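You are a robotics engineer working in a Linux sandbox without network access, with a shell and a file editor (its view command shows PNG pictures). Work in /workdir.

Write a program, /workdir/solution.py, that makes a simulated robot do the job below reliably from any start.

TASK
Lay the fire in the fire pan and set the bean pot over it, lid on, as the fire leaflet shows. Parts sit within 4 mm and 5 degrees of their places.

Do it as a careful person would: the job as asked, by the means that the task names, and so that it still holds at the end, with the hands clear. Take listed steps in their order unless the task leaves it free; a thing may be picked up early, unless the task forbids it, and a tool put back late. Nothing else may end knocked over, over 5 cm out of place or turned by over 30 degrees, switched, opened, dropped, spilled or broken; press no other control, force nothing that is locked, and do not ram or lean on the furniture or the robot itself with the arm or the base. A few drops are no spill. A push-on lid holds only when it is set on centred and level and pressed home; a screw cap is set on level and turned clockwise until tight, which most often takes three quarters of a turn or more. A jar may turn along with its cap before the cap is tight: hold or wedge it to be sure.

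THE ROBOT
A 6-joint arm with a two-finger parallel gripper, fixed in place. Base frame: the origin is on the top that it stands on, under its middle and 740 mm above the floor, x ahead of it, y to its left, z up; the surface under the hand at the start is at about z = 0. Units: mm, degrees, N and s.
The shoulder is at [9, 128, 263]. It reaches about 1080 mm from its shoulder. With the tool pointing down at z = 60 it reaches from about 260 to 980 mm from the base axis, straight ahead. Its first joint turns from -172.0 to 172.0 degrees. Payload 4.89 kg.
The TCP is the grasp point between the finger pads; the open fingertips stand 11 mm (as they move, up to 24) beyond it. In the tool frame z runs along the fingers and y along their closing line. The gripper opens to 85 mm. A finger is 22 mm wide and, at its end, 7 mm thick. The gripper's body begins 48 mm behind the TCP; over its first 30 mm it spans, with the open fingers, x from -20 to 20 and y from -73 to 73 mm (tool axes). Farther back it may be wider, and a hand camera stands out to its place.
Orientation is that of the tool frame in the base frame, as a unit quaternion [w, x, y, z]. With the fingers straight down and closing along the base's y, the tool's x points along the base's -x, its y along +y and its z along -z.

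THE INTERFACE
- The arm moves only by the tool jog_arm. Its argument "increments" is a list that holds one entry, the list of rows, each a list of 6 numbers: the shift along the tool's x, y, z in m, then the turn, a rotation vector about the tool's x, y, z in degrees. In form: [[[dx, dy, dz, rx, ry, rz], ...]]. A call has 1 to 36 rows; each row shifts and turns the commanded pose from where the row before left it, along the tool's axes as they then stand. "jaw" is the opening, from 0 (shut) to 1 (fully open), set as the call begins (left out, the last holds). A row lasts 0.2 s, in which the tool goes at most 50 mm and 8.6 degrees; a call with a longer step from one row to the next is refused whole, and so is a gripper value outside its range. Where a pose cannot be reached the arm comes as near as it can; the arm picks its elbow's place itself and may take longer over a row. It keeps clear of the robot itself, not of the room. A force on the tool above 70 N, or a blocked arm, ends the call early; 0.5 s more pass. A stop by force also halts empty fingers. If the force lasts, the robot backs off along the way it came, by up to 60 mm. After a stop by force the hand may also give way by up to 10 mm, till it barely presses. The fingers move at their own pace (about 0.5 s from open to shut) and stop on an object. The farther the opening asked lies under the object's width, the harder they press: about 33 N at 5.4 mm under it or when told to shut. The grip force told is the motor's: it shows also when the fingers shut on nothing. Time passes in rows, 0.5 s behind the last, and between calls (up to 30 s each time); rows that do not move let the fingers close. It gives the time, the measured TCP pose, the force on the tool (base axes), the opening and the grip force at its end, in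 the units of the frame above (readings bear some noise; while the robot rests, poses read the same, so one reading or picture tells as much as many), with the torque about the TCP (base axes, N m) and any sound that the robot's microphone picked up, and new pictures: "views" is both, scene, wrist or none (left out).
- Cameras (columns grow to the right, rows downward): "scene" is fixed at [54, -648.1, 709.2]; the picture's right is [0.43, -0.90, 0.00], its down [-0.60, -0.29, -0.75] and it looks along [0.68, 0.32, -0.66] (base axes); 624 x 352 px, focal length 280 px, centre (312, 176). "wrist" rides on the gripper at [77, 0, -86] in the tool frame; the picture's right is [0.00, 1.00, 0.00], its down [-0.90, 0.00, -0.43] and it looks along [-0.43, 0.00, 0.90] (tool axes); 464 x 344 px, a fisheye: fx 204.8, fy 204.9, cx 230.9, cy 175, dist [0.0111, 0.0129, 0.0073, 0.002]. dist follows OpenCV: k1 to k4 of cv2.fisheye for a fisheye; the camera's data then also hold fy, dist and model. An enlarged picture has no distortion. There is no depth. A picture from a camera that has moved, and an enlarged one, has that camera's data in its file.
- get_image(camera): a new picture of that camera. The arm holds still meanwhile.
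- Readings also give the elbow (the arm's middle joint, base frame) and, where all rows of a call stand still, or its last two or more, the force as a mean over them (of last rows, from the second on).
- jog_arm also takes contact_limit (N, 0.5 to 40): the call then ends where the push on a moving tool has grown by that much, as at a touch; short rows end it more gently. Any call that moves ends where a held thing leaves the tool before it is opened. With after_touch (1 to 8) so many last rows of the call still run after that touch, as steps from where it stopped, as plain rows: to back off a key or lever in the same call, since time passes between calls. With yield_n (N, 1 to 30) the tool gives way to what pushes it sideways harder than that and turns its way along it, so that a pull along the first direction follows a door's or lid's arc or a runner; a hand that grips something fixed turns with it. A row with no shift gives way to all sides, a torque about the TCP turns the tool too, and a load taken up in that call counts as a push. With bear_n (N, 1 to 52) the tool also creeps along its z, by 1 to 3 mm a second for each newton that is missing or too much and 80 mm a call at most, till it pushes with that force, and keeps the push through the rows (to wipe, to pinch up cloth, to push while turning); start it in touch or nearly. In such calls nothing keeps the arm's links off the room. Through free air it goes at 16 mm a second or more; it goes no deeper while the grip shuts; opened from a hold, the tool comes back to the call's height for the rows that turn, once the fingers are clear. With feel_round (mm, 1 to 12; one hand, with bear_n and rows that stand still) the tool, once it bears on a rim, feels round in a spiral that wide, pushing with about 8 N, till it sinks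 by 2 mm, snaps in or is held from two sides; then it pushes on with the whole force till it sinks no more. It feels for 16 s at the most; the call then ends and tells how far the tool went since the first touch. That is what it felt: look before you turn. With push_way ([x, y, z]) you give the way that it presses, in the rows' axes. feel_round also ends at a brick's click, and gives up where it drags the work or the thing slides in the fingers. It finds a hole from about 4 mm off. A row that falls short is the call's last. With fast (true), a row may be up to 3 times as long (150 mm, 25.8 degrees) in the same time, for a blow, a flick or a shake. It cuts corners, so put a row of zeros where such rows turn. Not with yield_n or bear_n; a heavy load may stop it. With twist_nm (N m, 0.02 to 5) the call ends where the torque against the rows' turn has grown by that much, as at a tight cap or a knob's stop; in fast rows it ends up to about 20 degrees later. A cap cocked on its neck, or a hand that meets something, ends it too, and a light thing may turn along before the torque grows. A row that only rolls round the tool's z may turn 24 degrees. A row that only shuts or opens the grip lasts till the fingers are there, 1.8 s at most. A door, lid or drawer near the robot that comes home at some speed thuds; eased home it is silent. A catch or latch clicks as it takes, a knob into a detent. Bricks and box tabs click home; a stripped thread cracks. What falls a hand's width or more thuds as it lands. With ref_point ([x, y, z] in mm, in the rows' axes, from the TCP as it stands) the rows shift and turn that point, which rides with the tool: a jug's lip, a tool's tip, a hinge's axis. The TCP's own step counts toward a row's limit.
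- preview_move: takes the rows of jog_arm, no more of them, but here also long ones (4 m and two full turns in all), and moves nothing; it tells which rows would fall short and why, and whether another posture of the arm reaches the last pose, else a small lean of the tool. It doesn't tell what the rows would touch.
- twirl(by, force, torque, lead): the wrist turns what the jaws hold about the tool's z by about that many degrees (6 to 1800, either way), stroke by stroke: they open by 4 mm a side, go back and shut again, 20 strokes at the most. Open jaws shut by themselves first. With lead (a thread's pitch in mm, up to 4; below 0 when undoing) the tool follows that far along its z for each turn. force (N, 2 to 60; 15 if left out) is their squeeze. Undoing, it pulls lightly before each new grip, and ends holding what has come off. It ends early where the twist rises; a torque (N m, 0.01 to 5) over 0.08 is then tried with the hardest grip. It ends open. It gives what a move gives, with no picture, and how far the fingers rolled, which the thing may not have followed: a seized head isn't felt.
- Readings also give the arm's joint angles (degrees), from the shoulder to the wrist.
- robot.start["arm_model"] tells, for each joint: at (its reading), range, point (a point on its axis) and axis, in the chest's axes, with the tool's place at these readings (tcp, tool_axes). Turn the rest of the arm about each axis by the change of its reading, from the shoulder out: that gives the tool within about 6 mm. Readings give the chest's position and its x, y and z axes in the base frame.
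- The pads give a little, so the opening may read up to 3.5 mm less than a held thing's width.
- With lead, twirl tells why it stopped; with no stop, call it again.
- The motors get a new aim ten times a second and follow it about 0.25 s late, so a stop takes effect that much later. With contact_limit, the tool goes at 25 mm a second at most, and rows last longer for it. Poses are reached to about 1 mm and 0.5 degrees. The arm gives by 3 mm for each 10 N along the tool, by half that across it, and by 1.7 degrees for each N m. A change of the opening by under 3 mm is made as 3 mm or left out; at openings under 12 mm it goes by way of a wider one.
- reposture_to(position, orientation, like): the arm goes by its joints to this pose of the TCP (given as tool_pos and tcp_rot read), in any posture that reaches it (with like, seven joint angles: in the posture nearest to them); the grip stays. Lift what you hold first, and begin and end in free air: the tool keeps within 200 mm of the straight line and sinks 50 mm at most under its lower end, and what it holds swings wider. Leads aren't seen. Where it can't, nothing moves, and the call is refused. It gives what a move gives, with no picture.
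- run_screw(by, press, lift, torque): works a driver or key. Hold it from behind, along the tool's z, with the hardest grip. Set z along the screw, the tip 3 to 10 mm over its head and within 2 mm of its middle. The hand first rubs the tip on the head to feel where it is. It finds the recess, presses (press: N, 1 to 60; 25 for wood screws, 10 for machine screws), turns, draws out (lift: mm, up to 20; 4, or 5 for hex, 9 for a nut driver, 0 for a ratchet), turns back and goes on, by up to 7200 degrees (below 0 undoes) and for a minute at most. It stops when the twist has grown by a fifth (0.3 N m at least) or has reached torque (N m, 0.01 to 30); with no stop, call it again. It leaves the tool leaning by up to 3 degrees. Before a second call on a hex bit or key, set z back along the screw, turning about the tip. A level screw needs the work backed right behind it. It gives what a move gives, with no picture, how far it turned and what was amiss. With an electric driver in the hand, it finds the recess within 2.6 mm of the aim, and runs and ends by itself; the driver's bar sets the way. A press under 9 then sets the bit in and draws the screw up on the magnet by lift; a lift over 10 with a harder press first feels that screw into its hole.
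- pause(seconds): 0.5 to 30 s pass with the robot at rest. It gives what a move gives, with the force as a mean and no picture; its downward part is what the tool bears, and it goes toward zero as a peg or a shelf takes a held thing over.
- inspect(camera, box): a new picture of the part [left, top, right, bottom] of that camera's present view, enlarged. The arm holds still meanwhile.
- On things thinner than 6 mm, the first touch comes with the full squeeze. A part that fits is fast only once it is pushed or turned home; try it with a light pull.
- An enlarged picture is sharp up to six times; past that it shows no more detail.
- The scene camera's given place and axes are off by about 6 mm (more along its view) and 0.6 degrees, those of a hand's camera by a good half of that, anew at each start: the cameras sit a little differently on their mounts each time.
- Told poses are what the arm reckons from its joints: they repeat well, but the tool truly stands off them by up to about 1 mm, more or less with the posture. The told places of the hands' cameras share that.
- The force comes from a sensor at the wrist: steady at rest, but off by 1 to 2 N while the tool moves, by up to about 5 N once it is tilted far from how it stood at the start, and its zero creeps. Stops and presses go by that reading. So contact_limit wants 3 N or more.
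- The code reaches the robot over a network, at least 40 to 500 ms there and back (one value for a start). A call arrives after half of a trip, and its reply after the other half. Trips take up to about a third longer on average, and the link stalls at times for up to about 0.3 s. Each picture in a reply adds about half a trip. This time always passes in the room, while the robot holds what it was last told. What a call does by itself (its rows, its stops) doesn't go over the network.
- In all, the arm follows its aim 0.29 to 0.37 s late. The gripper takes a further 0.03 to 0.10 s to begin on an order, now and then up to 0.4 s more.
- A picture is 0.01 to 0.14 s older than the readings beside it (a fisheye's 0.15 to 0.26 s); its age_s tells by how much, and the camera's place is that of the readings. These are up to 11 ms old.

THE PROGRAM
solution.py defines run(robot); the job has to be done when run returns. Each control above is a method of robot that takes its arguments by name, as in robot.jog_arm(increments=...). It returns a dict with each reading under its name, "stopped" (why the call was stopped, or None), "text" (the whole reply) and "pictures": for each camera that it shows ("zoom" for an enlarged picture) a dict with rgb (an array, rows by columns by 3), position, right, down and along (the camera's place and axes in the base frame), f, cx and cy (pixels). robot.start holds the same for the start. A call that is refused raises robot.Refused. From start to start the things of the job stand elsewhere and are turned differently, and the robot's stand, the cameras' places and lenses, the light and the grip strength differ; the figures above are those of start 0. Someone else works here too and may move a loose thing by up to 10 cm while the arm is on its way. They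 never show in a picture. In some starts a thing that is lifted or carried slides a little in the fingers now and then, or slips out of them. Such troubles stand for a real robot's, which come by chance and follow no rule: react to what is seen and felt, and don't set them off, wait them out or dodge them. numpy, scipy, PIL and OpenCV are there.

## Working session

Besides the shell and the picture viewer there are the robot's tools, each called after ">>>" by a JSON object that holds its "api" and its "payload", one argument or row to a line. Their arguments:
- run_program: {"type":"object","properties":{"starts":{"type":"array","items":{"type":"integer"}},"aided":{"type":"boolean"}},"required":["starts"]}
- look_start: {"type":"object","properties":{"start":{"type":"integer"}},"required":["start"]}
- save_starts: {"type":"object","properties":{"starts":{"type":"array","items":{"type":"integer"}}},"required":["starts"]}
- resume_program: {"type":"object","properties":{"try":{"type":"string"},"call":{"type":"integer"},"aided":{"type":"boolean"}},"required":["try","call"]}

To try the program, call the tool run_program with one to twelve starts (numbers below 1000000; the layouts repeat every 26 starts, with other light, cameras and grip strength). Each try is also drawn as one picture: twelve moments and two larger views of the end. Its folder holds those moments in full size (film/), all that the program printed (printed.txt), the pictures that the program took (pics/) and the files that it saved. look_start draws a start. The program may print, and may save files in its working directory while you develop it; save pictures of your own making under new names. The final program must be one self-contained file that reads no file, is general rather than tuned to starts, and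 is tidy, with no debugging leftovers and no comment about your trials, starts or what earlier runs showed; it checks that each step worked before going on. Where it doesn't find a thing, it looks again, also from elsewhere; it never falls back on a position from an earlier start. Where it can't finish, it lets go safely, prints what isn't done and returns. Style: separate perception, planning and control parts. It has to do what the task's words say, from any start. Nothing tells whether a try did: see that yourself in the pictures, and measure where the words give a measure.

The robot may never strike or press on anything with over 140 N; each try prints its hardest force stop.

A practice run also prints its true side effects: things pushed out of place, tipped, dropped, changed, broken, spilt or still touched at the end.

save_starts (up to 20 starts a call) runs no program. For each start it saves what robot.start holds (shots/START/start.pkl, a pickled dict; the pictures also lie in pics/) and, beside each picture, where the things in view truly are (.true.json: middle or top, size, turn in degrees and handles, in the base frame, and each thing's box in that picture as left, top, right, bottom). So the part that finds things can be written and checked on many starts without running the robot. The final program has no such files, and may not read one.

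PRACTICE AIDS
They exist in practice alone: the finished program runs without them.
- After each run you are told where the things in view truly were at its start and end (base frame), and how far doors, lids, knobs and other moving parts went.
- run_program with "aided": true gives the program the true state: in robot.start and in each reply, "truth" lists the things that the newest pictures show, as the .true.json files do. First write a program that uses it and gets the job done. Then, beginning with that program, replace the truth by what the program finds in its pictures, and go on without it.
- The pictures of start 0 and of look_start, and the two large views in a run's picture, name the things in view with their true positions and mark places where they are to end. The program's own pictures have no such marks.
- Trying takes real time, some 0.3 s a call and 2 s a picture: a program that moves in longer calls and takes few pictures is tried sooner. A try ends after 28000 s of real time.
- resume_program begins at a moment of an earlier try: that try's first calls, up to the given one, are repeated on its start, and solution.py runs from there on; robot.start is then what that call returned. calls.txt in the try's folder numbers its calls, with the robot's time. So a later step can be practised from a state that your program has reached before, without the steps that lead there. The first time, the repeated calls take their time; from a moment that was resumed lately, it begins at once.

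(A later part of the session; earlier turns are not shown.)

```bash
cd /workdir && wc -l src/* && cat src/10_geometry.py src/20_models.py
```

```text
  263 src/10_geometry.py
  131 src/20_models.py
  309 src/30_view.py
  199 src/35_find.py
  229 src/38_scene.py
  328 src/40_kin.py
  124 src/50_arm.py
  362 src/55_job.py
 1945 total
"""Lay the fire in the fire pan and set the bean pot over it, as the fire leaflet shows.

The file has five parts: geometry, models, perception, planning and control.
Lengths are in mm, angles in degrees, and poses are 4 x 4 matrices in the base frame.
"""
import contextlib
import copy
import itertools
from dataclasses import dataclass, replace
from functools import cached_property, lru_cache

import cv2
import numpy as np
from scipy import ndimage
from scipy.spatial.transform import Rotation
from scipy.stats import qmc

# ======================================================================================
# Geometry
# ======================================================================================

X, Y, Z = np.eye(3)


def unit(v):
    return v / max(np.linalg.norm(v), 1e-12)


def wrap(angle, period=360.0):
    return (angle + period / 2) % period - period / 2


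def shift(x=0.0, y=0.0, z=0.0):
    pose = np.eye(4)
    pose[:3, 3] = x, y, z
    return pose


def turn(vector):
    """The pose that turns about `vector` by its length."""
    pose = np.eye(4)
    pose[:3, :3] = cv2.Rodrigues(np.radians(np.asarray(vector, float)))[0]
    return pose


def nudge(step):
    """The pose of a step given as a shift and a rotation vector."""
    return shift(*step[:3]) @ turn(step[3:])


def inverse(pose):
    result = np.eye(4)
    result[:3, :3] = pose[:3, :3].T
    result[:3, 3] = -pose[:3, :3].T @ pose[:3, 3]
    return result


def apply(pose, points):
    return np.asarray(points, float) @ pose[:3, :3].T + pose[:3, 3]


def rotation_vector(pose):
    return Rotation.from_matrix(pose[:3, :3]).as_rotvec(degrees=True)


def step_of(pose):
    """The shift and the rotation vector of a pose."""
    return np.r_[pose[:3, 3], rotation_vector(pose)]


def yaw_of(pose):
    return np.degrees(np.arctan2(pose[1, 0] - pose[0, 1], pose[0, 0] + pose[1, 1]))


def tilt_of(pose):
    return np.degrees(np.arccos(np.clip(pose[2, 2], -1, 1)))


def level(x, y, z, yaw=0.0):
    return shift(x, y, z) @ turn(Z * yaw)


def gap(a, b):
    """How far two poses lie apart, in mm and in degrees."""
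    return np.linalg.norm(a[:3, 3] - b[:3, 3]), np.linalg.norm(rotation_vector(inverse(a) @ b))


def _slab(start, direction, half):
    """Where rays enter and leave the slab from -half to half."""
    direction = np.where(abs(direction) < 1e-9, 1e-9, direction)
    a, b = (-half - start) / direction, (half - start) / direction
    return np.minimum(a, b), np.maximum(a, b)


def _samples(a, b, spacing):
    """Points spread from a to b, each with the line's direction; on short lines they lie closer."""
    a, b = np.asarray(a, float), np.asarray(b, float)
    count = max(1, round(np.sqrt(25 * np.linalg.norm(b - a)) / spacing))
    points = a + np.outer((np.arange(count) + 0.5) / count, b - a)
    return np.hstack([points, np.tile(unit(b - a), (count, 1))])


class Box:
    """A block of the given size about the middle of `pose`."""

    def __init__(self, pose, size, bevel=0.0, seen=True):
        self.pose, self.back = pose, inverse(pose)
        self.half, self.bevel, self.seen = np.asarray(size, float) / 2, bevel, seen

    def distance(self, points):
        excess = abs(apply(self.back, points)) - self.half
        return np.linalg.norm(np.maximum(excess, 0), axis=1) + np.minimum(excess.max(axis=1), 0)

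    def hides(self, eye, points, slack):
        start = apply(self.back, eye)
        enter, leave = _slab(start, apply(self.back, points) - start, self.half - self.bevel - slack)
        return (0 < enter.max(axis=1)) & (enter.max(axis=1) < np.minimum(leave.min(axis=1), 1))

    def edges(self, spacing):
        half, lines = self.half - self.bevel, []
        for axis, a, b in itertools.product(range(3), (-1, 1), (-1, 1)):
            middle, reach = np.roll([0, a, b], axis) * half, np.eye(3)[axis] * (half[axis] - 0.7)
            lines.append(_samples(*apply(self.pose, [middle - reach, middle + reach]), spacing))
        return np.vstack(lines)

    def silhouette(self, eye, spacing):
        return np.empty((0, 6))

    def surface(self, spacing):
        axes = [np.linspace(-h, h, int(np.ceil(2 * h / spacing)) + 1) for h in self.half]
        grid = np.stack(np.meshgrid(*axes), axis=-1).reshape(-1, 3)
        return apply(self.pose, grid[(abs(grid) > self.half - 1e-6).any(axis=1)])


class Round:
    """An upright cylinder, tube (with `bore`, a radius) or cone (with `top`, a radius)."""

    def __init__(self, low, high, radius, bore=0.0, top=None, at=(0.0, 0.0), seen=True):
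        self.middle, self.half = np.array([*at, (low + high) / 2]), (high - low) / 2
        self.radii, self.bore, self.seen = (radius, radius if top is None else top), bore, seen

    def distance(self, points):
        local = points - self.middle
        radial = np.hypot(local[:, 0], local[:, 1])
        wall = radial - np.interp(local[:, 2], [-self.half, self.half], self.radii)
        if self.bore:
            wall = np.maximum(wall, self.bore - radial)
        cap = abs(local[:, 2]) - self.half
        return np.hypot(np.maximum(wall, 0), np.maximum(cap, 0)) + np.minimum(np.maximum(wall, cap), 0)

    def hides(self, eye, points, slack):
        start, direction = eye - self.middle, points - eye
        square = np.maximum((direction[:, :2] ** 2).sum(axis=1), 1e-9)
        nearest = -direction[:, :2] @ start[:2] / square

        def within(radius):
            reach = nearest ** 2 - (start[:2] @ start[:2] - radius ** 2) / square
            reach = np.where(reach > 0, np.sqrt(abs(reach)), -1.0)
            return nearest - reach, nearest + reach

        low, high = _slab(start[2], direction[:, 2], self.half - slack)
        enter, leave = within(min(self.radii) - slack)
        enter, leave = np.maximum(np.maximum(enter, low), 0), np.minimum(np.minimum(leave, high), 1)
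        if not self.bore:
            return enter < leave
        free_from, free_to = within(self.bore + slack)
        return (enter < leave) & ((enter < free_from) | (leave > free_to))

    def _circle(self, radius, height, spacing):
        angle = np.linspace(0, 2 * np.pi, max(12, round(2 * np.pi * radius / spacing)), endpoint=False)
        cos, sin, zero = np.cos(angle), np.sin(angle), 0 * angle
        return np.c_[self.middle + np.c_[radius * cos, radius * sin, zero + height], -sin, cos, zero]

    def edges(self, spacing):
        rims = list(zip(self.radii, (-self.half, self.half))) + [(self.bore, -self.half), (self.bore, self.half)]
        return np.vstack([self._circle(radius, height, spacing) for radius, height in rims if radius > 2])

    def silhouette(self, eye, spacing):
        toward = (eye - self.middle)[:2]
        cos = np.mean(self.radii) / max(np.linalg.norm(toward), 1e-9)
        if cos >= 1:
            return np.empty((0, 6))
        lines = []
        for angle in np.arctan2(toward[1], toward[0]) + np.array([-1, 1]) * np.arccos(cos):
            out = np.array([np.cos(angle), np.sin(angle), 0])
            lines.append(_samples(self.middle + out * self.radii[0] - Z * self.half,
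                                  self.middle + out * self.radii[1] + Z * self.half, spacing))
        return np.vstack(lines)

    def surface(self, spacing):
        heights = np.linspace(-self.half, self.half, int(np.ceil(2 * self.half / spacing)) + 1)
        radii = np.interp(heights, [-self.half, self.half], self.radii)
        return np.vstack([self._circle(r, h, spacing)[:, :3] for r, h in zip(radii, heights)])


class Shape:
    """A rigid thing made of boxes and rounds, in its own frame."""

    def __init__(self, solids, spacing=3.0, grain=5.0):
        self.solids, self.spacing = solids, spacing
        self.points = np.vstack([solid.surface(grain) for solid in solids])
        self.low, self.high = self.points.min(axis=0), self.points.max(axis=0)
        self.radius = np.linalg.norm(self.points, axis=1).max()

    @cached_property
    def _edges(self):
        return self._exposed(lambda solid: solid.edges(self.spacing))

    def _exposed(self, lines_of):
        """Samples of the solids' lines, less those where two solids join."""
        kept = [np.empty((0, 6))]
        for solid in (solid for solid in self.solids if solid.seen):
            lines = lines_of(solid)
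            for other in (other for other in self.solids if other is not solid):
                lines = lines[other.distance(lines[:, :3]) > 0.45]
            kept.append(lines)
        return np.vstack(kept)

    def distance(self, points):
        return np.min([solid.distance(points) for solid in self.solids], axis=0)

    def hides(self, eye, points, slack):
        return np.any([solid.hides(eye, points, slack) for solid in self.solids], axis=0)

    def outline(self, eye):
        """Points on the edges that show from `eye`, each with its edge's direction."""
        lines = np.vstack([self._edges, self._exposed(lambda solid: solid.silhouette(eye, self.spacing))])
        return lines[~self.hides(eye, lines[:, :3], 0.12)]


@dataclass(eq=False)
class Thing:
    """A shape at a pose."""
    shape: Shape
    pose: np.ndarray

    @property
    def position(self):
        return self.pose[:3, 3]

    @property
    def middle(self):
        return apply(self.pose, (self.shape.low + self.shape.high) / 2)

    @property
    def points(self):
        return apply(self.pose, self.shape.points)

    def moved(self, change):
        return Thing(self.shape, change @ self.pose)

    def distance(self, points):
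        return self.shape.distance(apply(inverse(self.pose), points))

    def nearest(self, points, enough):
        """The least distance from the points to the thing, or `enough` if it is more."""
        local = apply(inverse(self.pose), points)
        local = local[((local > self.shape.low - enough) & (local < self.shape.high + enough)).all(axis=1)]
        return min(enough, self.shape.distance(local).min()) if len(local) else enough

    def hides(self, eye, points, slack=0.3):
        back = inverse(self.pose)
        return self.shape.hides(apply(back, eye), apply(back, points), slack)


# ======================================================================================
# Models: the parts, the leaflet's plan and the robot's own shape
# ======================================================================================

MAT_SIZE = np.array([838.0, 334.0, 12.0])
MAT_TOP = MAT_SIZE[2]
PAN_FLOOR, PAN_RIM, RIB_TOP, SOCKET_TOP = 4.0, 20.0, 10.5, 35.5
GRATE_HEIGHT, STARTER_SIDE, STICK_SIDE, STICK_LENGTH = 11.0, 30.0, 18.0, 125.0
COLLAR_TOP, LEG_LENGTH, HOLDER_HEIGHT = 110.0, 128.0, 20.0
RING_HEIGHT, REST_HEIGHT, POT_HEIGHT = 8.0, 9.0, 56.0
LID_PLUG, KNOB_LOW, KNOB_TOP = 7.0, 24.0, 38.0
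STICK_OFFSET, STICK_LAYERS = 40.0, 4
CORNERS = [(83.0 * a, 83.0 * b) for a, b in ((1, 1), (-1, 1), (1, -1), (-1, -1))]
QUARTERS = [turn(Z * angle) for angle in (0, 90, 180, 270)]


def slab(x, y, low, high, length, width, **options):
    return Box(shift(x, y, (low + high) / 2), (length, width, high - low), **options)


def four_times(box):
    return [Box(quarter @ box.pose, 2 * box.half, box.bevel, box.seen) for quarter in QUARTERS]


class Kind(Shape):
    """A sort of part.

    It looks the same after a turn of `period` about z (0: it is round), shows outlines from above at the heights
    `faces`, may rest at the heights `stands` over the mat, and goes `entry` deep into or over what holds it.
    """

    def __init__(self, name, colour, period, faces, solids, spacing=3.0, stands=(0.0,), entry=0.0):
        super().__init__(solids, spacing)
        self.name, self.colour, self.period, self.faces = name, colour, period, faces
        self.stands, self.entry = stands, entry


MAT = Shape([slab(0, 0, 0, MAT_TOP, *MAT_SIZE[:2])], grain=50.0)
HOLDER = Shape([Round(0, HOLDER_HEIGHT, 12, bore=7)], 2.0)
SOCKET = Shape([Round(0, SOCKET_TOP - PAN_FLOOR, 10.4, bore=7.2)], 1.5)
RING_RESTS = Shape([slab(x, 0, 0, REST_HEIGHT, 8, 116) for x in (-29, 29)])
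LEAFLET_SPACE = Shape([Box(turn(X * -30) @ shift(0, 30, 155), (700, 60, 310))], grain=50.0)
PEDESTAL = Shape([slab(0, -43, 64, 101, 302, 350), Round(101, 330, 78, at=(60, 0))], grain=50.0)
UPPER_ARM = Shape([slab(0, 70, -66, 400, 132, 272)], grain=50.0)

PAN = Kind("pan", "iron", 90, [PAN_RIM], [
    slab(0, 0, 0, PAN_FLOOR, 204, 204, seen=False),
    *four_times(slab(0, 101.2, PAN_FLOOR, PAN_RIM, 180, 3)),
    *four_times(slab(0, 68.5, PAN_FLOOR, RIB_TOP, 50, 3.6)),
    *[Round(PAN_FLOOR, SOCKET_TOP, 10.4, bore=7.2, at=corner) for corner in CORNERS]])
GRATE = Kind("grate", "iron", 180, [GRATE_HEIGHT], [
    *[slab(0, y, 0, GRATE_HEIGHT, 130, 9) for y in (-60.5, 60.5)],
    *[slab(x, 0, 0, GRATE_HEIGHT, 9, 112) for x in (-60.5, -30.25, 0, 30.25, 60.5)],
    slab(0, 0, 0, GRATE_HEIGHT, 60, 32)], entry=RIB_TOP - PAN_FLOOR)
STARTER = Kind("starter", "wood", 90, [STARTER_SIDE / 2], [Box(shift(), [STARTER_SIDE] * 3, bevel=0.4)], 2.0)
STICK = Kind("stick", "wood", 180, [STICK_SIDE / 2], [
    Box(shift(), (STICK_LENGTH, STICK_SIDE, STICK_SIDE), bevel=0.3)], 2.0)
LEG = Kind("leg", "steel", 0, [COLLAR_TOP], [
    Round(0, COLLAR_TOP - 4, 6), Round(COLLAR_TOP - 4, COLLAR_TOP, 10),
    Round(COLLAR_TOP, 121, 4), Round(121, LEG_LENGTH, 4, top=1.3)], 2.0, entry=SOCKET_TOP - PAN_FLOOR)
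LEG_IN_HOLDER = Kind("leg", "wood", 0, [HOLDER_HEIGHT, COLLAR_TOP], LEG.solids + HOLDER.solids, 2.0)
LYING_LEG = Kind("leg", "steel", 360, [0.0], [      # its outline from above; LYING is the leg's pose in this frame
    slab(-11, 0, -6, 0, 106, 12), slab(44, 0, -6, 0, 4, 20), slab(54, 0, -6, 0, 16, 8)], 2.0)
LYING = shift(-LEG_LENGTH / 2) @ turn(Y * 88) @ turn(Z * 180)
RING = Kind("ring", "iron", 90, [RING_HEIGHT], [
    Round(0, RING_HEIGHT, 50, bore=34),
    *four_times(Box(turn(Z * 45) @ shift(78, 0, RING_HEIGHT / 2), (64, 12, RING_HEIGHT))),
    *[Round(0, RING_HEIGHT, 11.1, bore=5.4, at=corner) for corner in CORNERS]],
    stands=(REST_HEIGHT, 0.0), entry=LEG_LENGTH - COLLAR_TOP)
POT = Kind("pot", "blue", 180, [POT_HEIGHT], [
    Round(5, POT_HEIGHT, 49, bore=46.7), Round(5, 36, 47, seen=False), Round(0, 5, 45, seen=False),
    *[slab(x, 0, 42, 50, 18, 28, bevel=0.9) for x in (-57, 57)]])
LID = Kind("lid", "blue", 0, [LID_PLUG + 2], [
    Round(LID_PLUG, LID_PLUG + 2, 50), Round(LID_PLUG + 2, 16, 49, top=6, seen=False),
    Round(0, LID_PLUG, 45, seen=False), Round(16, KNOB_LOW, 5, seen=False), Round(KNOB_LOW, KNOB_TOP - 1.5, 10.5)],
    entry=LID_PLUG)


@dataclass(eq=False)
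class Step:
    """One part of the leaflet's plan. Its place is given in the pan's frame, whose x runs along the mat."""
    name: str
    kind: Kind
    place: np.ndarray
    tier: int               # the steps of one tier may be done in any order
    part: Thing = None      # the part, once it has been laid


def leaflet_steps():
    grate_top, ring_seat = PAN_FLOOR + GRATE_HEIGHT, PAN_FLOOR + COLLAR_TOP
    pot_seat = ring_seat + RING_HEIGHT
    tiers = [("the grate", GRATE, [shift(z=PAN_FLOOR)]),
             ("the fire starter", STARTER, [shift(z=grate_top + STARTER_SIDE / 2)]),
             *[(f"a stick of layer {layer + 1}", STICK,
                [turn(Z * 90 * layer) @ shift(0, y, grate_top + (layer + 0.5) * STICK_SIDE)
                 for y in (STICK_OFFSET, -STICK_OFFSET)]) for layer in range(STICK_LAYERS)],
             ("a leg", LEG, [shift(*corner, PAN_FLOOR) for corner in CORNERS]),
             ("the pot ring", RING, [shift(z=ring_seat)]),
             ("the bean pot", POT, [shift(z=pot_seat)]),
             ("the lid", LID, [shift(z=pot_seat + POT_HEIGHT - LID_PLUG)])]
    return [Step(name, kind, place, tier) for tier, (name, kind, places) in enumerate(tiers) for place in places]


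PINCH_DEPTH = 15.0      # the middle of what the pads hold lies this far beyond the TCP


def finger_reach(opening):
    """How far the fingertips stand beyond the TCP; they swing on 57 mm links."""
    return np.sqrt(57.2 ** 2 - (opening / 2 - 5.7) ** 2) - 32.8


@lru_cache(maxsize=None)
def hand_shape(opening):
    """The gripper with its camera, in the tool frame."""
    def link(a, b, width):
        along = np.subtract(b, a)
        pose = shift(0, *np.add(a, b) / 2) @ turn(X * np.degrees(np.arctan2(along[1], along[0])))
        return Box(pose, (width, np.linalg.norm(along) + 10, 12))

    tip, half = finger_reach(opening), opening / 2
    solids = [slab(0, 0, -105, -48, 40, 76), Round(-190, -105, 42),
              slab(-46, 0, -127, -86, 26, 40), slab(86, 0, -122, -76, 40, 40)]
    for side in (-1, 1):
        knuckle = (side * (half + 25.5), tip - 50.5)
        solids += [slab(0, side * (half + 3.3), tip - 37.5, tip, 22, 6.6),
                   slab(0, side * (half + 9.5), tip - 44, tip - 6, 15, 6),
                   link((side * (half + 7.5), tip - 44), (side * 13.2, -77), 36),
                   link(knuckle, (side * (55 + opening * 0.1), -63 - opening * 0.28), 28)]
    return Shape(solids, grain=6.0)
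```

```bash
cd /workdir && cat src/30_view.py src/35_find.py
```

```text
# ======================================================================================
# Perception
# ======================================================================================

EDGE_CONTRAST = 0.035
SCATTER = 2 * qmc.Halton(6, scramble=False).random(6000) - 1
SCATTER[0] = 0


def sample(image, pixels):
    pixels = pixels.astype(np.float32)
    return cv2.remap(image, pixels[..., 0], pixels[..., 1], cv2.INTER_LINEAR, borderMode=cv2.BORDER_REPLICATE)


def doubled(directions):
    """Unit vectors at twice the directions' angles, so that opposite directions agree."""
    angle = 2 * np.arctan2(directions[..., 1], directions[..., 0])
    return np.stack([np.cos(angle), np.sin(angle)], axis=-1).astype(np.float32)


def edge_field(tone):
    """The crests of a picture's edges: at each, its strength times its doubled direction."""
    down, right = np.gradient(tone, axis=(0, 1))
    xx, yy, xy = (right * right).sum(axis=2), (down * down).sum(axis=2), (right * down).sum(axis=2)
    slope, angle = np.sqrt(np.hypot(xx - yy, 2 * xy)), np.arctan2(2 * xy, xx - yy) / 2
    grid, across = np.dstack(np.indices(slope.shape)[::-1]), np.dstack([np.cos(angle), np.sin(angle)])
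    crest = (slope >= sample(slope, grid + across)) & (slope > sample(slope, grid - across))
    return -doubled(across) * (crest * np.tanh(slope / (2 * EDGE_CONTRAST)))[..., None]


def spread_edges(edges, blur):
    return cv2.GaussianBlur(edges, (0, 0), blur) * np.float32(2.5 * blur)


class View:
    """A picture with its camera, and the hand as it stood when it was taken."""

    def __init__(self, picture, hand, mount=None):
        self.picture, self.hand = picture, hand
        self.mount = np.eye(4) if mount is None else mount
        self.told = np.eye(4)
        self.told[:3] = np.column_stack([picture[key] for key in ("right", "down", "along", "position")])
        self.colour = np.log(cv2.GaussianBlur(picture["rgb"].astype(np.float32), (0, 0), 0.7) + 25)
        red, green, blue = np.moveaxis(self.colour, 2, 0)
        self.tone = np.dstack([(red + green + blue) / 3, red - green, green - blue])
        self.heeded, self._edges = np.ones(red.shape, np.float32), {}

    @property
    def camera(self):
        return self.told @ self.mount

    @property
    def eye(self):
        return self.camera[:3, 3]

    @property
    def middle_ray(self):
        """The way that the picture's middle looks, in the camera's axes."""
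        height, width = self.colour.shape[:2]
        return unit(np.array([width / 2 - self.picture["cx"], height / 2 - self.picture["cy"], self.picture["f"]]))

    def project(self, points):
        x, y, z = apply(inverse(self.camera), np.atleast_2d(points)).T
        if "dist" in self.picture:
            radius = np.maximum(np.hypot(x, y), 1e-9)
            angle = np.arctan2(radius, z)
            scale = angle * np.polyval([*self.picture["dist"][::-1], 1], angle ** 2) / radius
        else:
            scale = 1 / np.maximum(z, 1e-3)
        return np.c_[x * scale, y * scale] * self.picture["f"] + (self.picture["cx"], self.picture["cy"])

    def shows(self, points, others=(), border=3):
        """Which points lie in the picture, not hidden by the hand or by `others`."""
        pixels = self.project(points)
        height, width = self.colour.shape[:2]
        shown = ((pixels > border) & (pixels < (width - 1 - border, height - 1 - border))).all(axis=1)
        shown[shown] = ~self.hand.hides(self.eye, points[shown], slack=-1.5)
        for other in others:
            if shown.any() and self._may_hide(other, points[shown]):
                shown[shown] = ~other.hides(self.eye, points[shown])
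        return shown

    def _may_hide(self, other, points):
        rays = points - self.eye
        aside = np.cross(rays / np.linalg.norm(rays, axis=1, keepdims=True), other.position - self.eye)
        return np.linalg.norm(aside, axis=1).min() < other.shape.radius

    @cached_property
    def crests(self):
        return edge_field(self.tone)

    def edges(self, blur):
        """The picture's edges, spread over about `blur` pixels."""
        level_of_blur = max(0, round(2 * np.log2(blur)))
        if level_of_blur not in self._edges:
            self._edges[level_of_blur] = spread_edges(self.crests * self.heeded[..., None], 2 ** (level_of_blur / 2))
        return self._edges[level_of_blur]

    def unexplained(self, things):
        """The same view, blind to the edges that these things account for."""
        known = np.zeros_like(self.crests)
        for thing in things:
            _, pixels, along, scale = visible_outline(thing, self, [other for other in things if other is not thing])
            for pixel, run, way, size in zip(pixels, along, doubled(along), scale):
                ends = [tuple(map(int, np.round(pixel + side * run))) for side in (-4, 4)]
                cv2.line(known, *ends, way.tolist(), max(2, round(2 * size)))
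        explained = (known * self.crests).sum(axis=2) > 0.85 * np.linalg.norm(self.crests, axis=2) + 1e-3
        view = copy.copy(self)
        view.heeded, view._edges = np.float32(~ndimage.binary_dilation(explained)), {}
        return view


@dataclass
class Matches:
    """Points on a model's edges and the picture's edges next to them."""
    view: View
    points: np.ndarray
    normals: np.ndarray
    scale: np.ndarray
    found: np.ndarray
    strength: np.ndarray

    def errors(self, pose):
        """The misfit across each edge in pixels, and its change with the point's place."""
        points = apply(pose, self.points)
        pixels = self.view.project(points)
        slope = np.column_stack([((self.view.project(points + axis * 0.1) - pixels) * self.normals).sum(axis=1) * 10
                                 for axis in (X, Y, Z)])
        return points, ((pixels - self.found) * self.normals).sum(axis=1), slope


def visible_outline(thing, view, others):
    """The thing's edge points that the view shows, their pixels, their run in pixels per mm, and the scale."""
    lines = thing.shape.outline(apply(inverse(thing.pose), view.eye))
    points = apply(thing.pose, lines[:, :3])
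    pixels = view.project(points)
    along = view.project(apply(thing.pose, lines[:, :3] + lines[:, 3:])) - pixels
    scale = view.picture["f"] / np.linalg.norm(points - view.eye, axis=1)
    keep = view.shows(points, others) & (np.linalg.norm(along, axis=1) > 0.25 * scale)
    return lines[keep, :3], pixels[keep], along[keep], scale[keep]


def match_edges(thing, view, others, reach):
    """Search across each visible edge of the thing, up to `reach` mm to either side."""
    points, pixels, along, scale = visible_outline(thing, view, others)
    if len(points) < 4:
        return None
    normals = along[:, ::-1] * (1, -1) / np.linalg.norm(along, axis=1, keepdims=True)
    spread = np.maximum(reach * scale, 1.5)
    steps = np.arange(-int(spread.max()) - 3, int(spread.max()) + 4)
    across = pixels[:, None] + steps[:, None] * normals[:, None]
    profile = np.mean([sample(view.tone, across + k * along[:, None]) for k in (-1, -0.5, 0, 0.5, 1)], axis=0)
    slope = np.linalg.norm(np.gradient(profile, axis=1), axis=2)
    left, middle, right = slope[:, :-2], slope[:, 1:-1], slope[:, 2:]
    merit = (middle >= left) * (middle > right) * np.tanh(middle / (3 * EDGE_CONTRAST))
    merit = merit * np.exp(-(steps[1:-1] / spread[:, None]) ** 2)
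    best = np.arange(len(points)), merit.argmax(axis=1)
    bend = np.minimum(left[best] - 2 * middle[best] + right[best], -1e-9)
    offset = steps[1:-1][best[1]] + np.clip((left[best] - right[best]) / (2 * bend), -0.5, 0.5)
    strength = np.clip(middle[best] / EDGE_CONTRAST - 0.25, 0, 1) * (merit[best] > 0)
    return Matches(view, points, normals, scale, pixels + offset[:, None] * normals, strength)


def search(thing, views, others, spread, frame=None, rounds=((1, 1500, 1.6), (0.3, 400, 1.0), (0.1, 150, 0.6))):
    """Try many poses within `spread` along and about the axes of `frame`; keep the one that lies best on edges.

    Each of the `rounds` is a share of the spread, a number of tries, and the blur of the edges in mm.
    """
    frame = shift(*thing.position) if frame is None else frame
    held, spread, best = inverse(frame) @ thing.pose, np.asarray(spread, float), np.zeros(6)
    order = np.argsort(np.argsort(-spread * np.repeat([1, np.radians(thing.shape.radius)], 3)))
    outlines = [(view, *visible_outline(thing, view, others)) for view in views]
    total = sum(len(outline[1]) for outline in outlines)
    some = slice(None, None, 1 + total // 250)
    for share, count, blur in rounds:
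        steps = np.clip(best + SCATTER[:count, order] * spread * share, -1.2 * spread, 1.2 * spread)
        turns, merit = Rotation.from_rotvec(steps[:, 3:], degrees=True).as_matrix(), np.zeros(count)
        for view, points, _, along, scale in (outline for outline in outlines if len(outline[1])):
            moved = apply(held, points[some]) @ turns.transpose(0, 2, 1) + steps[:, None, :3]
            pixels = view.project(apply(frame, moved.reshape(-1, 3))).reshape(count, -1, 2)
            merit += (sample(view.edges(blur * scale.mean()), pixels) * doubled(along[some])).sum(axis=(1, 2))
        best = steps[np.argmax(merit * (1 - 0.03 * ((steps / spread) ** 2).sum(axis=1)))]
    return Thing(thing.shape, frame @ nudge(best) @ held)


def _step_slopes(frame, points, slope):
    """The change of the misfits with a small step (shift and turn) of the points about `frame`."""
    local = slope @ frame[:3, :3]
    return np.hstack([local, np.radians(np.cross(apply(inverse(frame), points), local))])


def _weights(matches, errors, reach):
    """How much each match counts; the model itself is no truer than a fraction of a mm."""
    tolerance = np.maximum(0.4 * reach * matches.scale, 0.6)
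    return matches.strength / (1 + (errors / tolerance) ** 2) ** 2 / (2.5 + 1.5 * matches.scale ** 2)


def support(thing, views, others, ends=False):
    """The share of the thing's visible edges that the pictures bear out, and their number.

    With `ends`, only the edges at the two ends of its x count.
    """
    votes = [np.zeros(0)]
    for view in views:
        points, pixels, along, scale = visible_outline(thing, view, others)
        if len(pixels):
            edges = sample(view.edges(max(1.0, 0.8 * scale.mean())), pixels[None])[0]
            counted = abs(points[:, 0]) >= ends * (thing.shape.high[0] - 0.6)
            votes.append(np.clip(2 * (edges * doubled(along)).sum(axis=1), -0.5, 1)[counted])
    votes = np.concatenate(votes)
    return votes.sum() / (len(votes) + 5), len(votes)


def fit(thing, views, others, spread, reaches=(2.0, 1.5, 1.0), frame=None):
    """Move the thing until its edges lie on those in the pictures.

    `spread` tells how far it may shift along and turn about each axis of `frame`.
    """
    frame = shift(*thing.position) if frame is None else frame
    held, prior, total = inverse(frame) @ thing.pose, 1 / np.square(spread), np.zeros(6)
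    thing = Thing(thing.shape, thing.pose)
    for reach in reaches:
        found = list(filter(None, (match_edges(thing, view, others, reach) for view in views)))
        for _ in range(3 if found else 0):
            normal, pull = np.diag(prior), -prior * total
            for matches in found:
                points, errors, slope = matches.errors(thing.pose)
                slopes, weights = _step_slopes(frame, points, slope), _weights(matches, errors, reach)
                normal, pull = normal + slopes.T @ (slopes * weights[:, None]), pull - slopes.T @ (errors * weights)
            step = np.linalg.solve(normal, pull)
            total, frame = total + step, frame @ nudge(step)
            thing.pose = frame @ held
    return thing


def align(view, thing, others):
    """Find how the fixed camera truly sits on its mount from a thing whose place is known."""
    seen = search(thing, [view], others, (40, 40, 0.1, 0.01, 0.01, 2))
    seen = fit(search(seen, [view], others, (5, 5, 5, 0.5, 0.5, 1)), [view], others, (5, 5, 5, 0.6, 0.6, 0.6))
    view.mount[:] = inverse(view.told) @ thing.pose @ inverse(seen.pose) @ view.camera


def calibrate(thing, views):
    """Find how the hand's camera truly sits on its mount from a level thing seen from several sides."""
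    mount, total = views[0].mount, np.zeros(12)
    prior = 1 / np.square([20, 20, 0.2, 0.05, 0.05, 10, 4, 4, 4, 0.5, 0.5, 0.5])
    seen = [fit(search(thing, [view], [], (12, 12, 12, 0.1, 0.1, 3)), [view], [], (5, 5, 5, 1, 1, 1)) for view in views]
    for reaches in ((30, 10, 3, 1.5), (1.5, 1.5, 1.5), (1, 1, 1), (1, 1, 1)):
        found = list(filter(None, (match_edges(each, view, [], reaches[-1]) for each, view in zip(seen, views))))
        for reach in reaches:
            normal, pull = np.diag(prior), -prior * total
            for matches in found:
                points, errors, slope = matches.errors(thing.pose)
                slopes = np.hstack([_step_slopes(thing.pose, points, slope),
                                    -_step_slopes(matches.view.camera, points, slope)])
                weights = _weights(matches, errors, reach)
                normal, pull = normal + slopes.T @ (slopes * weights[:, None]), pull - slopes.T @ (errors * weights)
            step = np.linalg.solve(normal, pull)
            total, thing.pose, mount[:] = total + step, thing.pose @ nudge(step[:6]), mount @ nudge(step[6:])
        seen = [thing] * len(views)


class Chart:
    """A level grid of places about a frame, on which pictures are laid to be searched."""

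    def __init__(self, frame, half_size, pitch):
        self.frame, self.pitch = frame, pitch
        self.xs, self.ys = (np.arange(-half, half + pitch / 2, pitch) for half in half_size)

    def points(self, height):
        x, y = np.meshgrid(self.xs, self.ys)
        return apply(self.frame, np.c_[x.ravel(), y.ravel(), 0 * x.ravel()]) * (1, 1, 0) + Z * height

    def lay(self, view, image, height):
        """The picture as it falls on the plane at `height`, and where it covers that plane."""
        points, size = self.points(height), (len(self.ys), len(self.xs))
        pixels = view.project(points).reshape(*size, 2)
        blur = 0.4 * np.median(np.linalg.norm(np.diff(pixels, axis=1), axis=2))
        if blur > 0.6:
            image = cv2.GaussianBlur(image, (0, 0), min(blur, 4))
        coarse = view.shows(points.reshape(*size, 3)[::4, ::4].reshape(-1, 3)).reshape(pixels[::4, ::4].shape[:2])
        covered = ndimage.binary_erosion(coarse, border_value=1).repeat(4, axis=0).repeat(4, axis=1)
        return sample(image, pixels), covered[:size[0], :size[1]]

    def pose(self, row, column, yaw, height):
        x, y, _ = apply(self.frame, (self.xs[column], self.ys[row], 0))
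        return level(x, y, height, yaw_of(self.frame) + yaw)


def find_mat(views):
    """The green mat, from whichever pictures show it; None if they don't."""
    chart = Chart(shift(500), (800, 1100), 8.0)
    votes, looks = 0.0, 0.1
    for view in views:
        red, green, blue = np.moveaxis(view.colour, 2, 0)
        laid, covered = chart.lay(view, np.minimum(green - 0.6 * red - 0.4 * blue, green - blue + 0.08), MAT_TOP)
        votes, looks = votes + covered * np.clip((laid - 0.02) / 0.05, -0.3, 1), looks + covered
    votes = (votes / looks).astype(np.float32)
    x, y = np.meshgrid(*[np.arange(-60, 61) * chart.pitch] * 2)
    best = (0.25, None)
    for yaw in range(-90, 90, 2):
        inside = MAT.distance(apply(turn(Z * -yaw), np.c_[x.ravel(), y.ravel(), 0 * x.ravel()] + Z * 6)).reshape(x.shape)
        kernel = ((inside < 0) - 1.0 * ((inside >= 0) & (inside < 40))) / (inside < 0).sum()
        score = cv2.filter2D(votes, -1, kernel.astype(np.float32), borderType=cv2.BORDER_CONSTANT)
        if score.max() > best[0]:
            best = score.max(), Thing(MAT, chart.pose(*np.unravel_index(score.argmax(), score.shape), yaw, 0))
    return best[1]


SEARCH_MARGIN = 150.0
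COLOUR_CUES = {"wood": (1.0, 1.0, 1.0), "iron": (-0.5, 0.0, -3.0), "blue": (0.0, -0.5, -2.0), "steel": (0.0, 0.0, 0.0)}


@lru_cache(maxsize=None)
def _stencils(kind, face, pitch):
    """For each turn of a part: its outline from above as an edge field, and its face against its surround."""
    lines = kind.outline(Z * 1e4)
    lines = lines[(abs(lines[:, 2] - face) < 17) & (abs(lines[:, 5]) < 0.5)]
    half = int(np.hypot(*lines[:, :2].T).max() / pitch) + 6
    grid = np.dstack([*np.meshgrid(*[np.arange(-half, half + 1) * pitch] * 2), np.zeros((2 * half + 1,) * 2)])
    stencils = []
    for yaw in np.arange(0, kind.period or 1, 90 / np.ceil(half * pitch / 4)):
        spin = turn(Z * yaw)
        column, row = (np.round(apply(spin, lines[:, :3])[:, :2] / pitch).astype(int) + half).T
        outline = np.zeros((*grid.shape[:2], 2), np.float32)
        np.add.at(outline, (row, column), doubled(apply(spin, lines[:, 3:])) / len(lines))
        places = apply(inverse(spin), grid.reshape(-1, 3))
        depth = np.min([kind.distance(places + Z * (face - down)) for down in (1, 9)], axis=0)
        inside, around = depth < 0, (depth > 3) & (depth < 12)
        stencils.append((yaw, outline, (inside / inside.sum() - around / around.sum()).reshape(grid.shape[:2])))
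    return stencils


def chart_of(view, mat):
    """A chart of the part of the table that a view from above takes in."""
    x, y, _ = apply(view.camera, view.middle_ray * view.eye[2] / -(view.camera[2, :3] @ view.middle_ray))
    return Chart(level(x, y, 0, yaw_of(mat.pose)), [min(0.9 * view.eye[2], 330)] * 2, 2.5)


def propose(kind, face, view, mat, base, count):
    """The likeliest places of a part that rests at the height `base`, in one picture, as (score, pose)."""
    chart, height = chart_of(view, mat), base - kind.low[2]
    laid, covered = chart.lay(view, np.dstack([view.tone, view.heeded]), height + face)
    tone = laid[..., :3]
    edges = spread_edges(edge_field(tone) * (covered * laid[..., 3])[..., None], 1.2)
    cue, stencils, scores = tone @ np.float32(COLOUR_CUES[kind.colour]), _stencils(kind, face, chart.pitch), []
    for _, outline, patch in stencils:
        score = sum(cv2.filter2D(edges[..., i], -1, outline[..., i], borderType=cv2.BORDER_CONSTANT) for i in (0, 1))
        scores.append((score + 0.3 * np.tanh(cv2.filter2D(cue, -1, patch.astype(np.float32)) / 0.3)) * covered)
    best, turns = np.max(scores, axis=0), np.argmax(scores, axis=0)
    peaks = np.argwhere((best == ndimage.maximum_filter(best, 9)) & (best > 0.22))
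    peaks = sorted(map(tuple, peaks), key=lambda peak: -best[peak])[:count]
    places = [(best[peak], chart.pose(*peak, stencils[turns[peak]][0], height)) for peak in peaks]
    return [(score, pose) for score, pose in places if mat.distance(pose[None, :3, 3] * (1, 1, 0))[0] < SEARCH_MARGIN]


def has_colour(kind, thing, views, others):
    """Whether the upper faces of the thing have its kind's colour."""
    points = kind.points[abs(kind.points[:, 2] - kind.faces[0] + 3) < 6]
    points = apply(thing.pose, points - Z * 0.2)
    tones = [sample(view.tone, view.project(points)[None])[0][view.shows(points, others)] for view in views]
    tones = np.vstack(tones)
    if len(tones) < 5:
        return False
    _, red, blue = np.median(tones, axis=0) * (1, 1, -1)
    return {"wood": red - blue > 0.08, "blue": blue - red > 0.15, "iron": 0 < blue < 0.25, "steel": True}[kind.colour]


def stances(kind, pose, mat):
    """The ways that a part may rest at a place: on the mat, beside it, or tipped over its edge."""
    low, (x, y, _), yaw = kind.low[2], pose[:3, 3], yaw_of(pose)
    on_mat = [level(x, y, MAT_TOP + stand - low, yaw) for stand in kind.stands]
    foot = apply(inverse(mat.pose) @ on_mat[0], kind.points[kind.points[:, 2] < low + 1])
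    outside = (abs(foot[:, :2]) - MAT_SIZE[:2] / 2).max(axis=1)
    middle = abs(foot[:, :2].mean(axis=0)) - MAT_SIZE[:2] / 2
    if middle.max() < -25 or kind is LEG_IN_HOLDER:
        return on_mat
    beside = level(x, y, -low, yaw)
    if outside.min() > 8:
        return [beside]
    outward = mat.pose[:3, middle.argmax()] * np.sign(foot[:, middle.argmax()].mean())
    tipped = []
    for down in (outward, *(axis * np.sign(axis @ outward) for axis in on_mat[0][:3, :2].T if kind.period)):
        length = np.ptp(foot @ mat.pose[:3, :3].T @ down) + 1
        angle = min(23.0, np.degrees(MAT_TOP / (0.55 * length)))
        tipped.append(shift(x, y, MAT_TOP - 2 - low) @ turn(np.cross(Z, down) * angle) @ turn(Z * yaw))
    return [*on_mat, beside, *tipped]


def unrest(thing, mat):
    """By how many mm a thing beside or over the mat's edge would sink into what bears it, or hover over it."""
    over_mat, over_table = mat.distance(thing.points).min(), thing.points[:, 2].min()
    if tilt_of(thing.pose) > 4:
        return max(abs(over_mat), abs(over_table))
    return max(-over_mat, -over_table, 0)


def merit(thing, views, others):
    """How well the pictures bear out a pose. A stick could slide along its long edges, so its ends count extra."""
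    share, count = support(thing, views, others)
    if thing.shape is STICK:
        share = 0.7 * share + 0.3 * support(thing, views, others, ends=True)[0]
    return share * (count >= 20)


def settle(kind, pose, views, others, reach, known=False, free=False):
    """The pose near `pose` that the pictures bear out best, with its merit.

    A `known` pose is given up less easily. A level part keeps level and at its height, unless it is `free`.
    """
    guess, free = Thing(kind, pose), free or tilt_of(pose) > 1
    spin = np.degrees(reach / kind.radius) if kind.period else 0.01
    rise, lean = (4.0, np.array([12.0 if kind is STICK else 4.0, 3.0])) if free else (1.2, np.array([0.2, 0.2]))
    tries = []
    frame = shift(*guess.middle - guess.position) @ pose
    for start in [guess] * known + [search(guess, views, others, (reach, reach, rise, *lean, min(spin, 15)), frame)]:
        frame[:3, 3] = start.middle
        thing = fit(start, views, others, (3, 3, rise / 2, *lean, min(spin, 5)), frame=frame)
        tries.append((thing, merit(thing, views, others) - 0.02 * len(tries)))
    thing, share = max(tries, key=lambda pair: pair[1])
    return (thing if free else Thing(kind, level(*thing.position[:2], pose[2, 3], yaw_of(thing.pose)))), share


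def locate(kind, pose, views, others, mat):
    """Check a proposed place, in each way that the part may rest there."""
    views = [view for view in views if view.shows(apply(pose, kind.points[::9]), others).mean() > 0.3]
    views = sorted(views, key=lambda view: np.linalg.norm(view.eye - pose[:3, 3]))[:3]
    tries = [settle(kind, stance, views, others, 8.0) for stance in stances(kind, pose, mat)] if views else []
    tries = [(thing, share - 0.04 * max(0, unrest(thing, mat) - 2) - 0.03 * (tilt_of(thing.pose) > 4))
             for thing, share in tries]
    thing, share = max(tries, key=lambda pair: pair[1], default=(None, 0))
    return (thing, share) if share > 0 and has_colour(kind, thing, views, others) else (None, 0)


def overlap(a, b):
    """Whether two things would take up the same space."""
    if np.linalg.norm(a.position - b.position) > a.shape.radius + b.shape.radius:
        return False
    return (b.distance(a.points) < 1).mean() > 0.12 or (a.distance(b.points) < 1).mean() > 0.12


def detect(kind, count, views, others, mat, least=0.5):
    """Parts of a kind that lie on the mat or the table, apart from the things that are known, as (thing, merit)."""
    proposals = [proposal for view in views for face in kind.faces
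                 for proposal in propose(kind, face, view, mat, MAT_TOP + kind.stands[0], 6 + 3 * count)]
    found, tried = [], []
    for score, pose in sorted(proposals, key=lambda proposal: -proposal[0]):
        guess, sure = Thing(kind, pose), [thing for thing, share in found if share > 0.6]
        if len(sure) >= count or len(tried) >= 10 + 7 * count:
            break
        if any(gap(pose, other)[0] < 5 for other in tried) or any(overlap(guess, other) for other in [*others, *sure]):
            continue
        tried.append(pose)
        thing, share = locate(kind, pose, views, others, mat)
        if share > least:
            found.append((thing, share))
    return found


def surest(found, others):
    """The things of (thing, merit) pairs, the surest first, less those that would overlap a surer or a known one."""
    kept = []
    for thing, _ in sorted(found, key=lambda pair: -pair[1]):
        if not any(overlap(thing, other) for other in [*others, *kept]):
            kept.append(thing)
    return kept


def _along_sight(thing, view, views):
    """Search the poses that look about the same in one view for the one that suits all the views."""
    toward = unit(view.eye - thing.middle)
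    lengthwise = thing.pose[:3, 2 if thing.shape is LEG else 0]
    across, frame = unit(np.cross(toward, lengthwise)), shift(*thing.middle)
    frame[:3, :3] = np.column_stack([np.cross(across, toward), across, toward])
    spread = {STICK: (8, 2, 26, 12, 35, 2), LEG: (8, 2, 26, 0.01, 30, 2), STARTER: (3, 3, 26, 30, 30, 10)}
    spread = spread.get(thing.shape, (4, 4, 26, 25, 25, 4 if thing.shape.period else 0.01))
    return search(thing, views, [], spread, frame, ((1, 6000, 2.5), (0.3, 1500, 1.6), (0.1, 400, 1.0)))


def rummage(kind, count, views, others, mat, least=0.45):
    """Parts of a kind that lie askew or on top of other things, as (thing, merit)."""
    views = [view.unexplained([mat, *others]) for view in views]
    outline, offset = (LYING_LEG, LYING) if kind is LEG else (kind, np.eye(4))
    top = max(thing.points[:, 2].max() for thing in others if thing.shape is not PEDESTAL)
    proposals = [(score, pose @ offset, view) for view in views for base in np.arange(MAT_TOP + 8, top + 10, 35)
                 for score, pose in propose(outline, outline.faces[0], view, mat, base, 2 + count)]
    found = []
    for _, pose, view in sorted(proposals, key=lambda proposal: -proposal[0])[:12 + 6 * count]:
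        guess, sure = Thing(kind, pose), [thing for thing, share in found if share > 0.6]
        showing = [each for each in views if each.shows(guess.points[::9]).mean() > 0.5]
        if len(sure) >= count:
            break
        if len(showing) < 2 or any(overlap(guess, other) for other in sure):
            continue
        for roll in (0, 30, -30) if kind is STICK else (0,):
            thing = _along_sight(Thing(kind, pose @ turn(X * roll)), view, showing)
            thing, share = settle(kind, thing.pose, showing, others, 4.0, free=True)
            if share > least and rests(thing, [mat, *others]) and has_colour(kind, thing, showing, others):
                found.append((thing, share))
    return found


def rests(thing, others):
    """Whether a thing about touches the table or another thing, and sinks into none."""
    points = thing.points
    return -5 < min(points[:, 2].min(), *(other.nearest(points, 10.0) for other in others)) < 5
```

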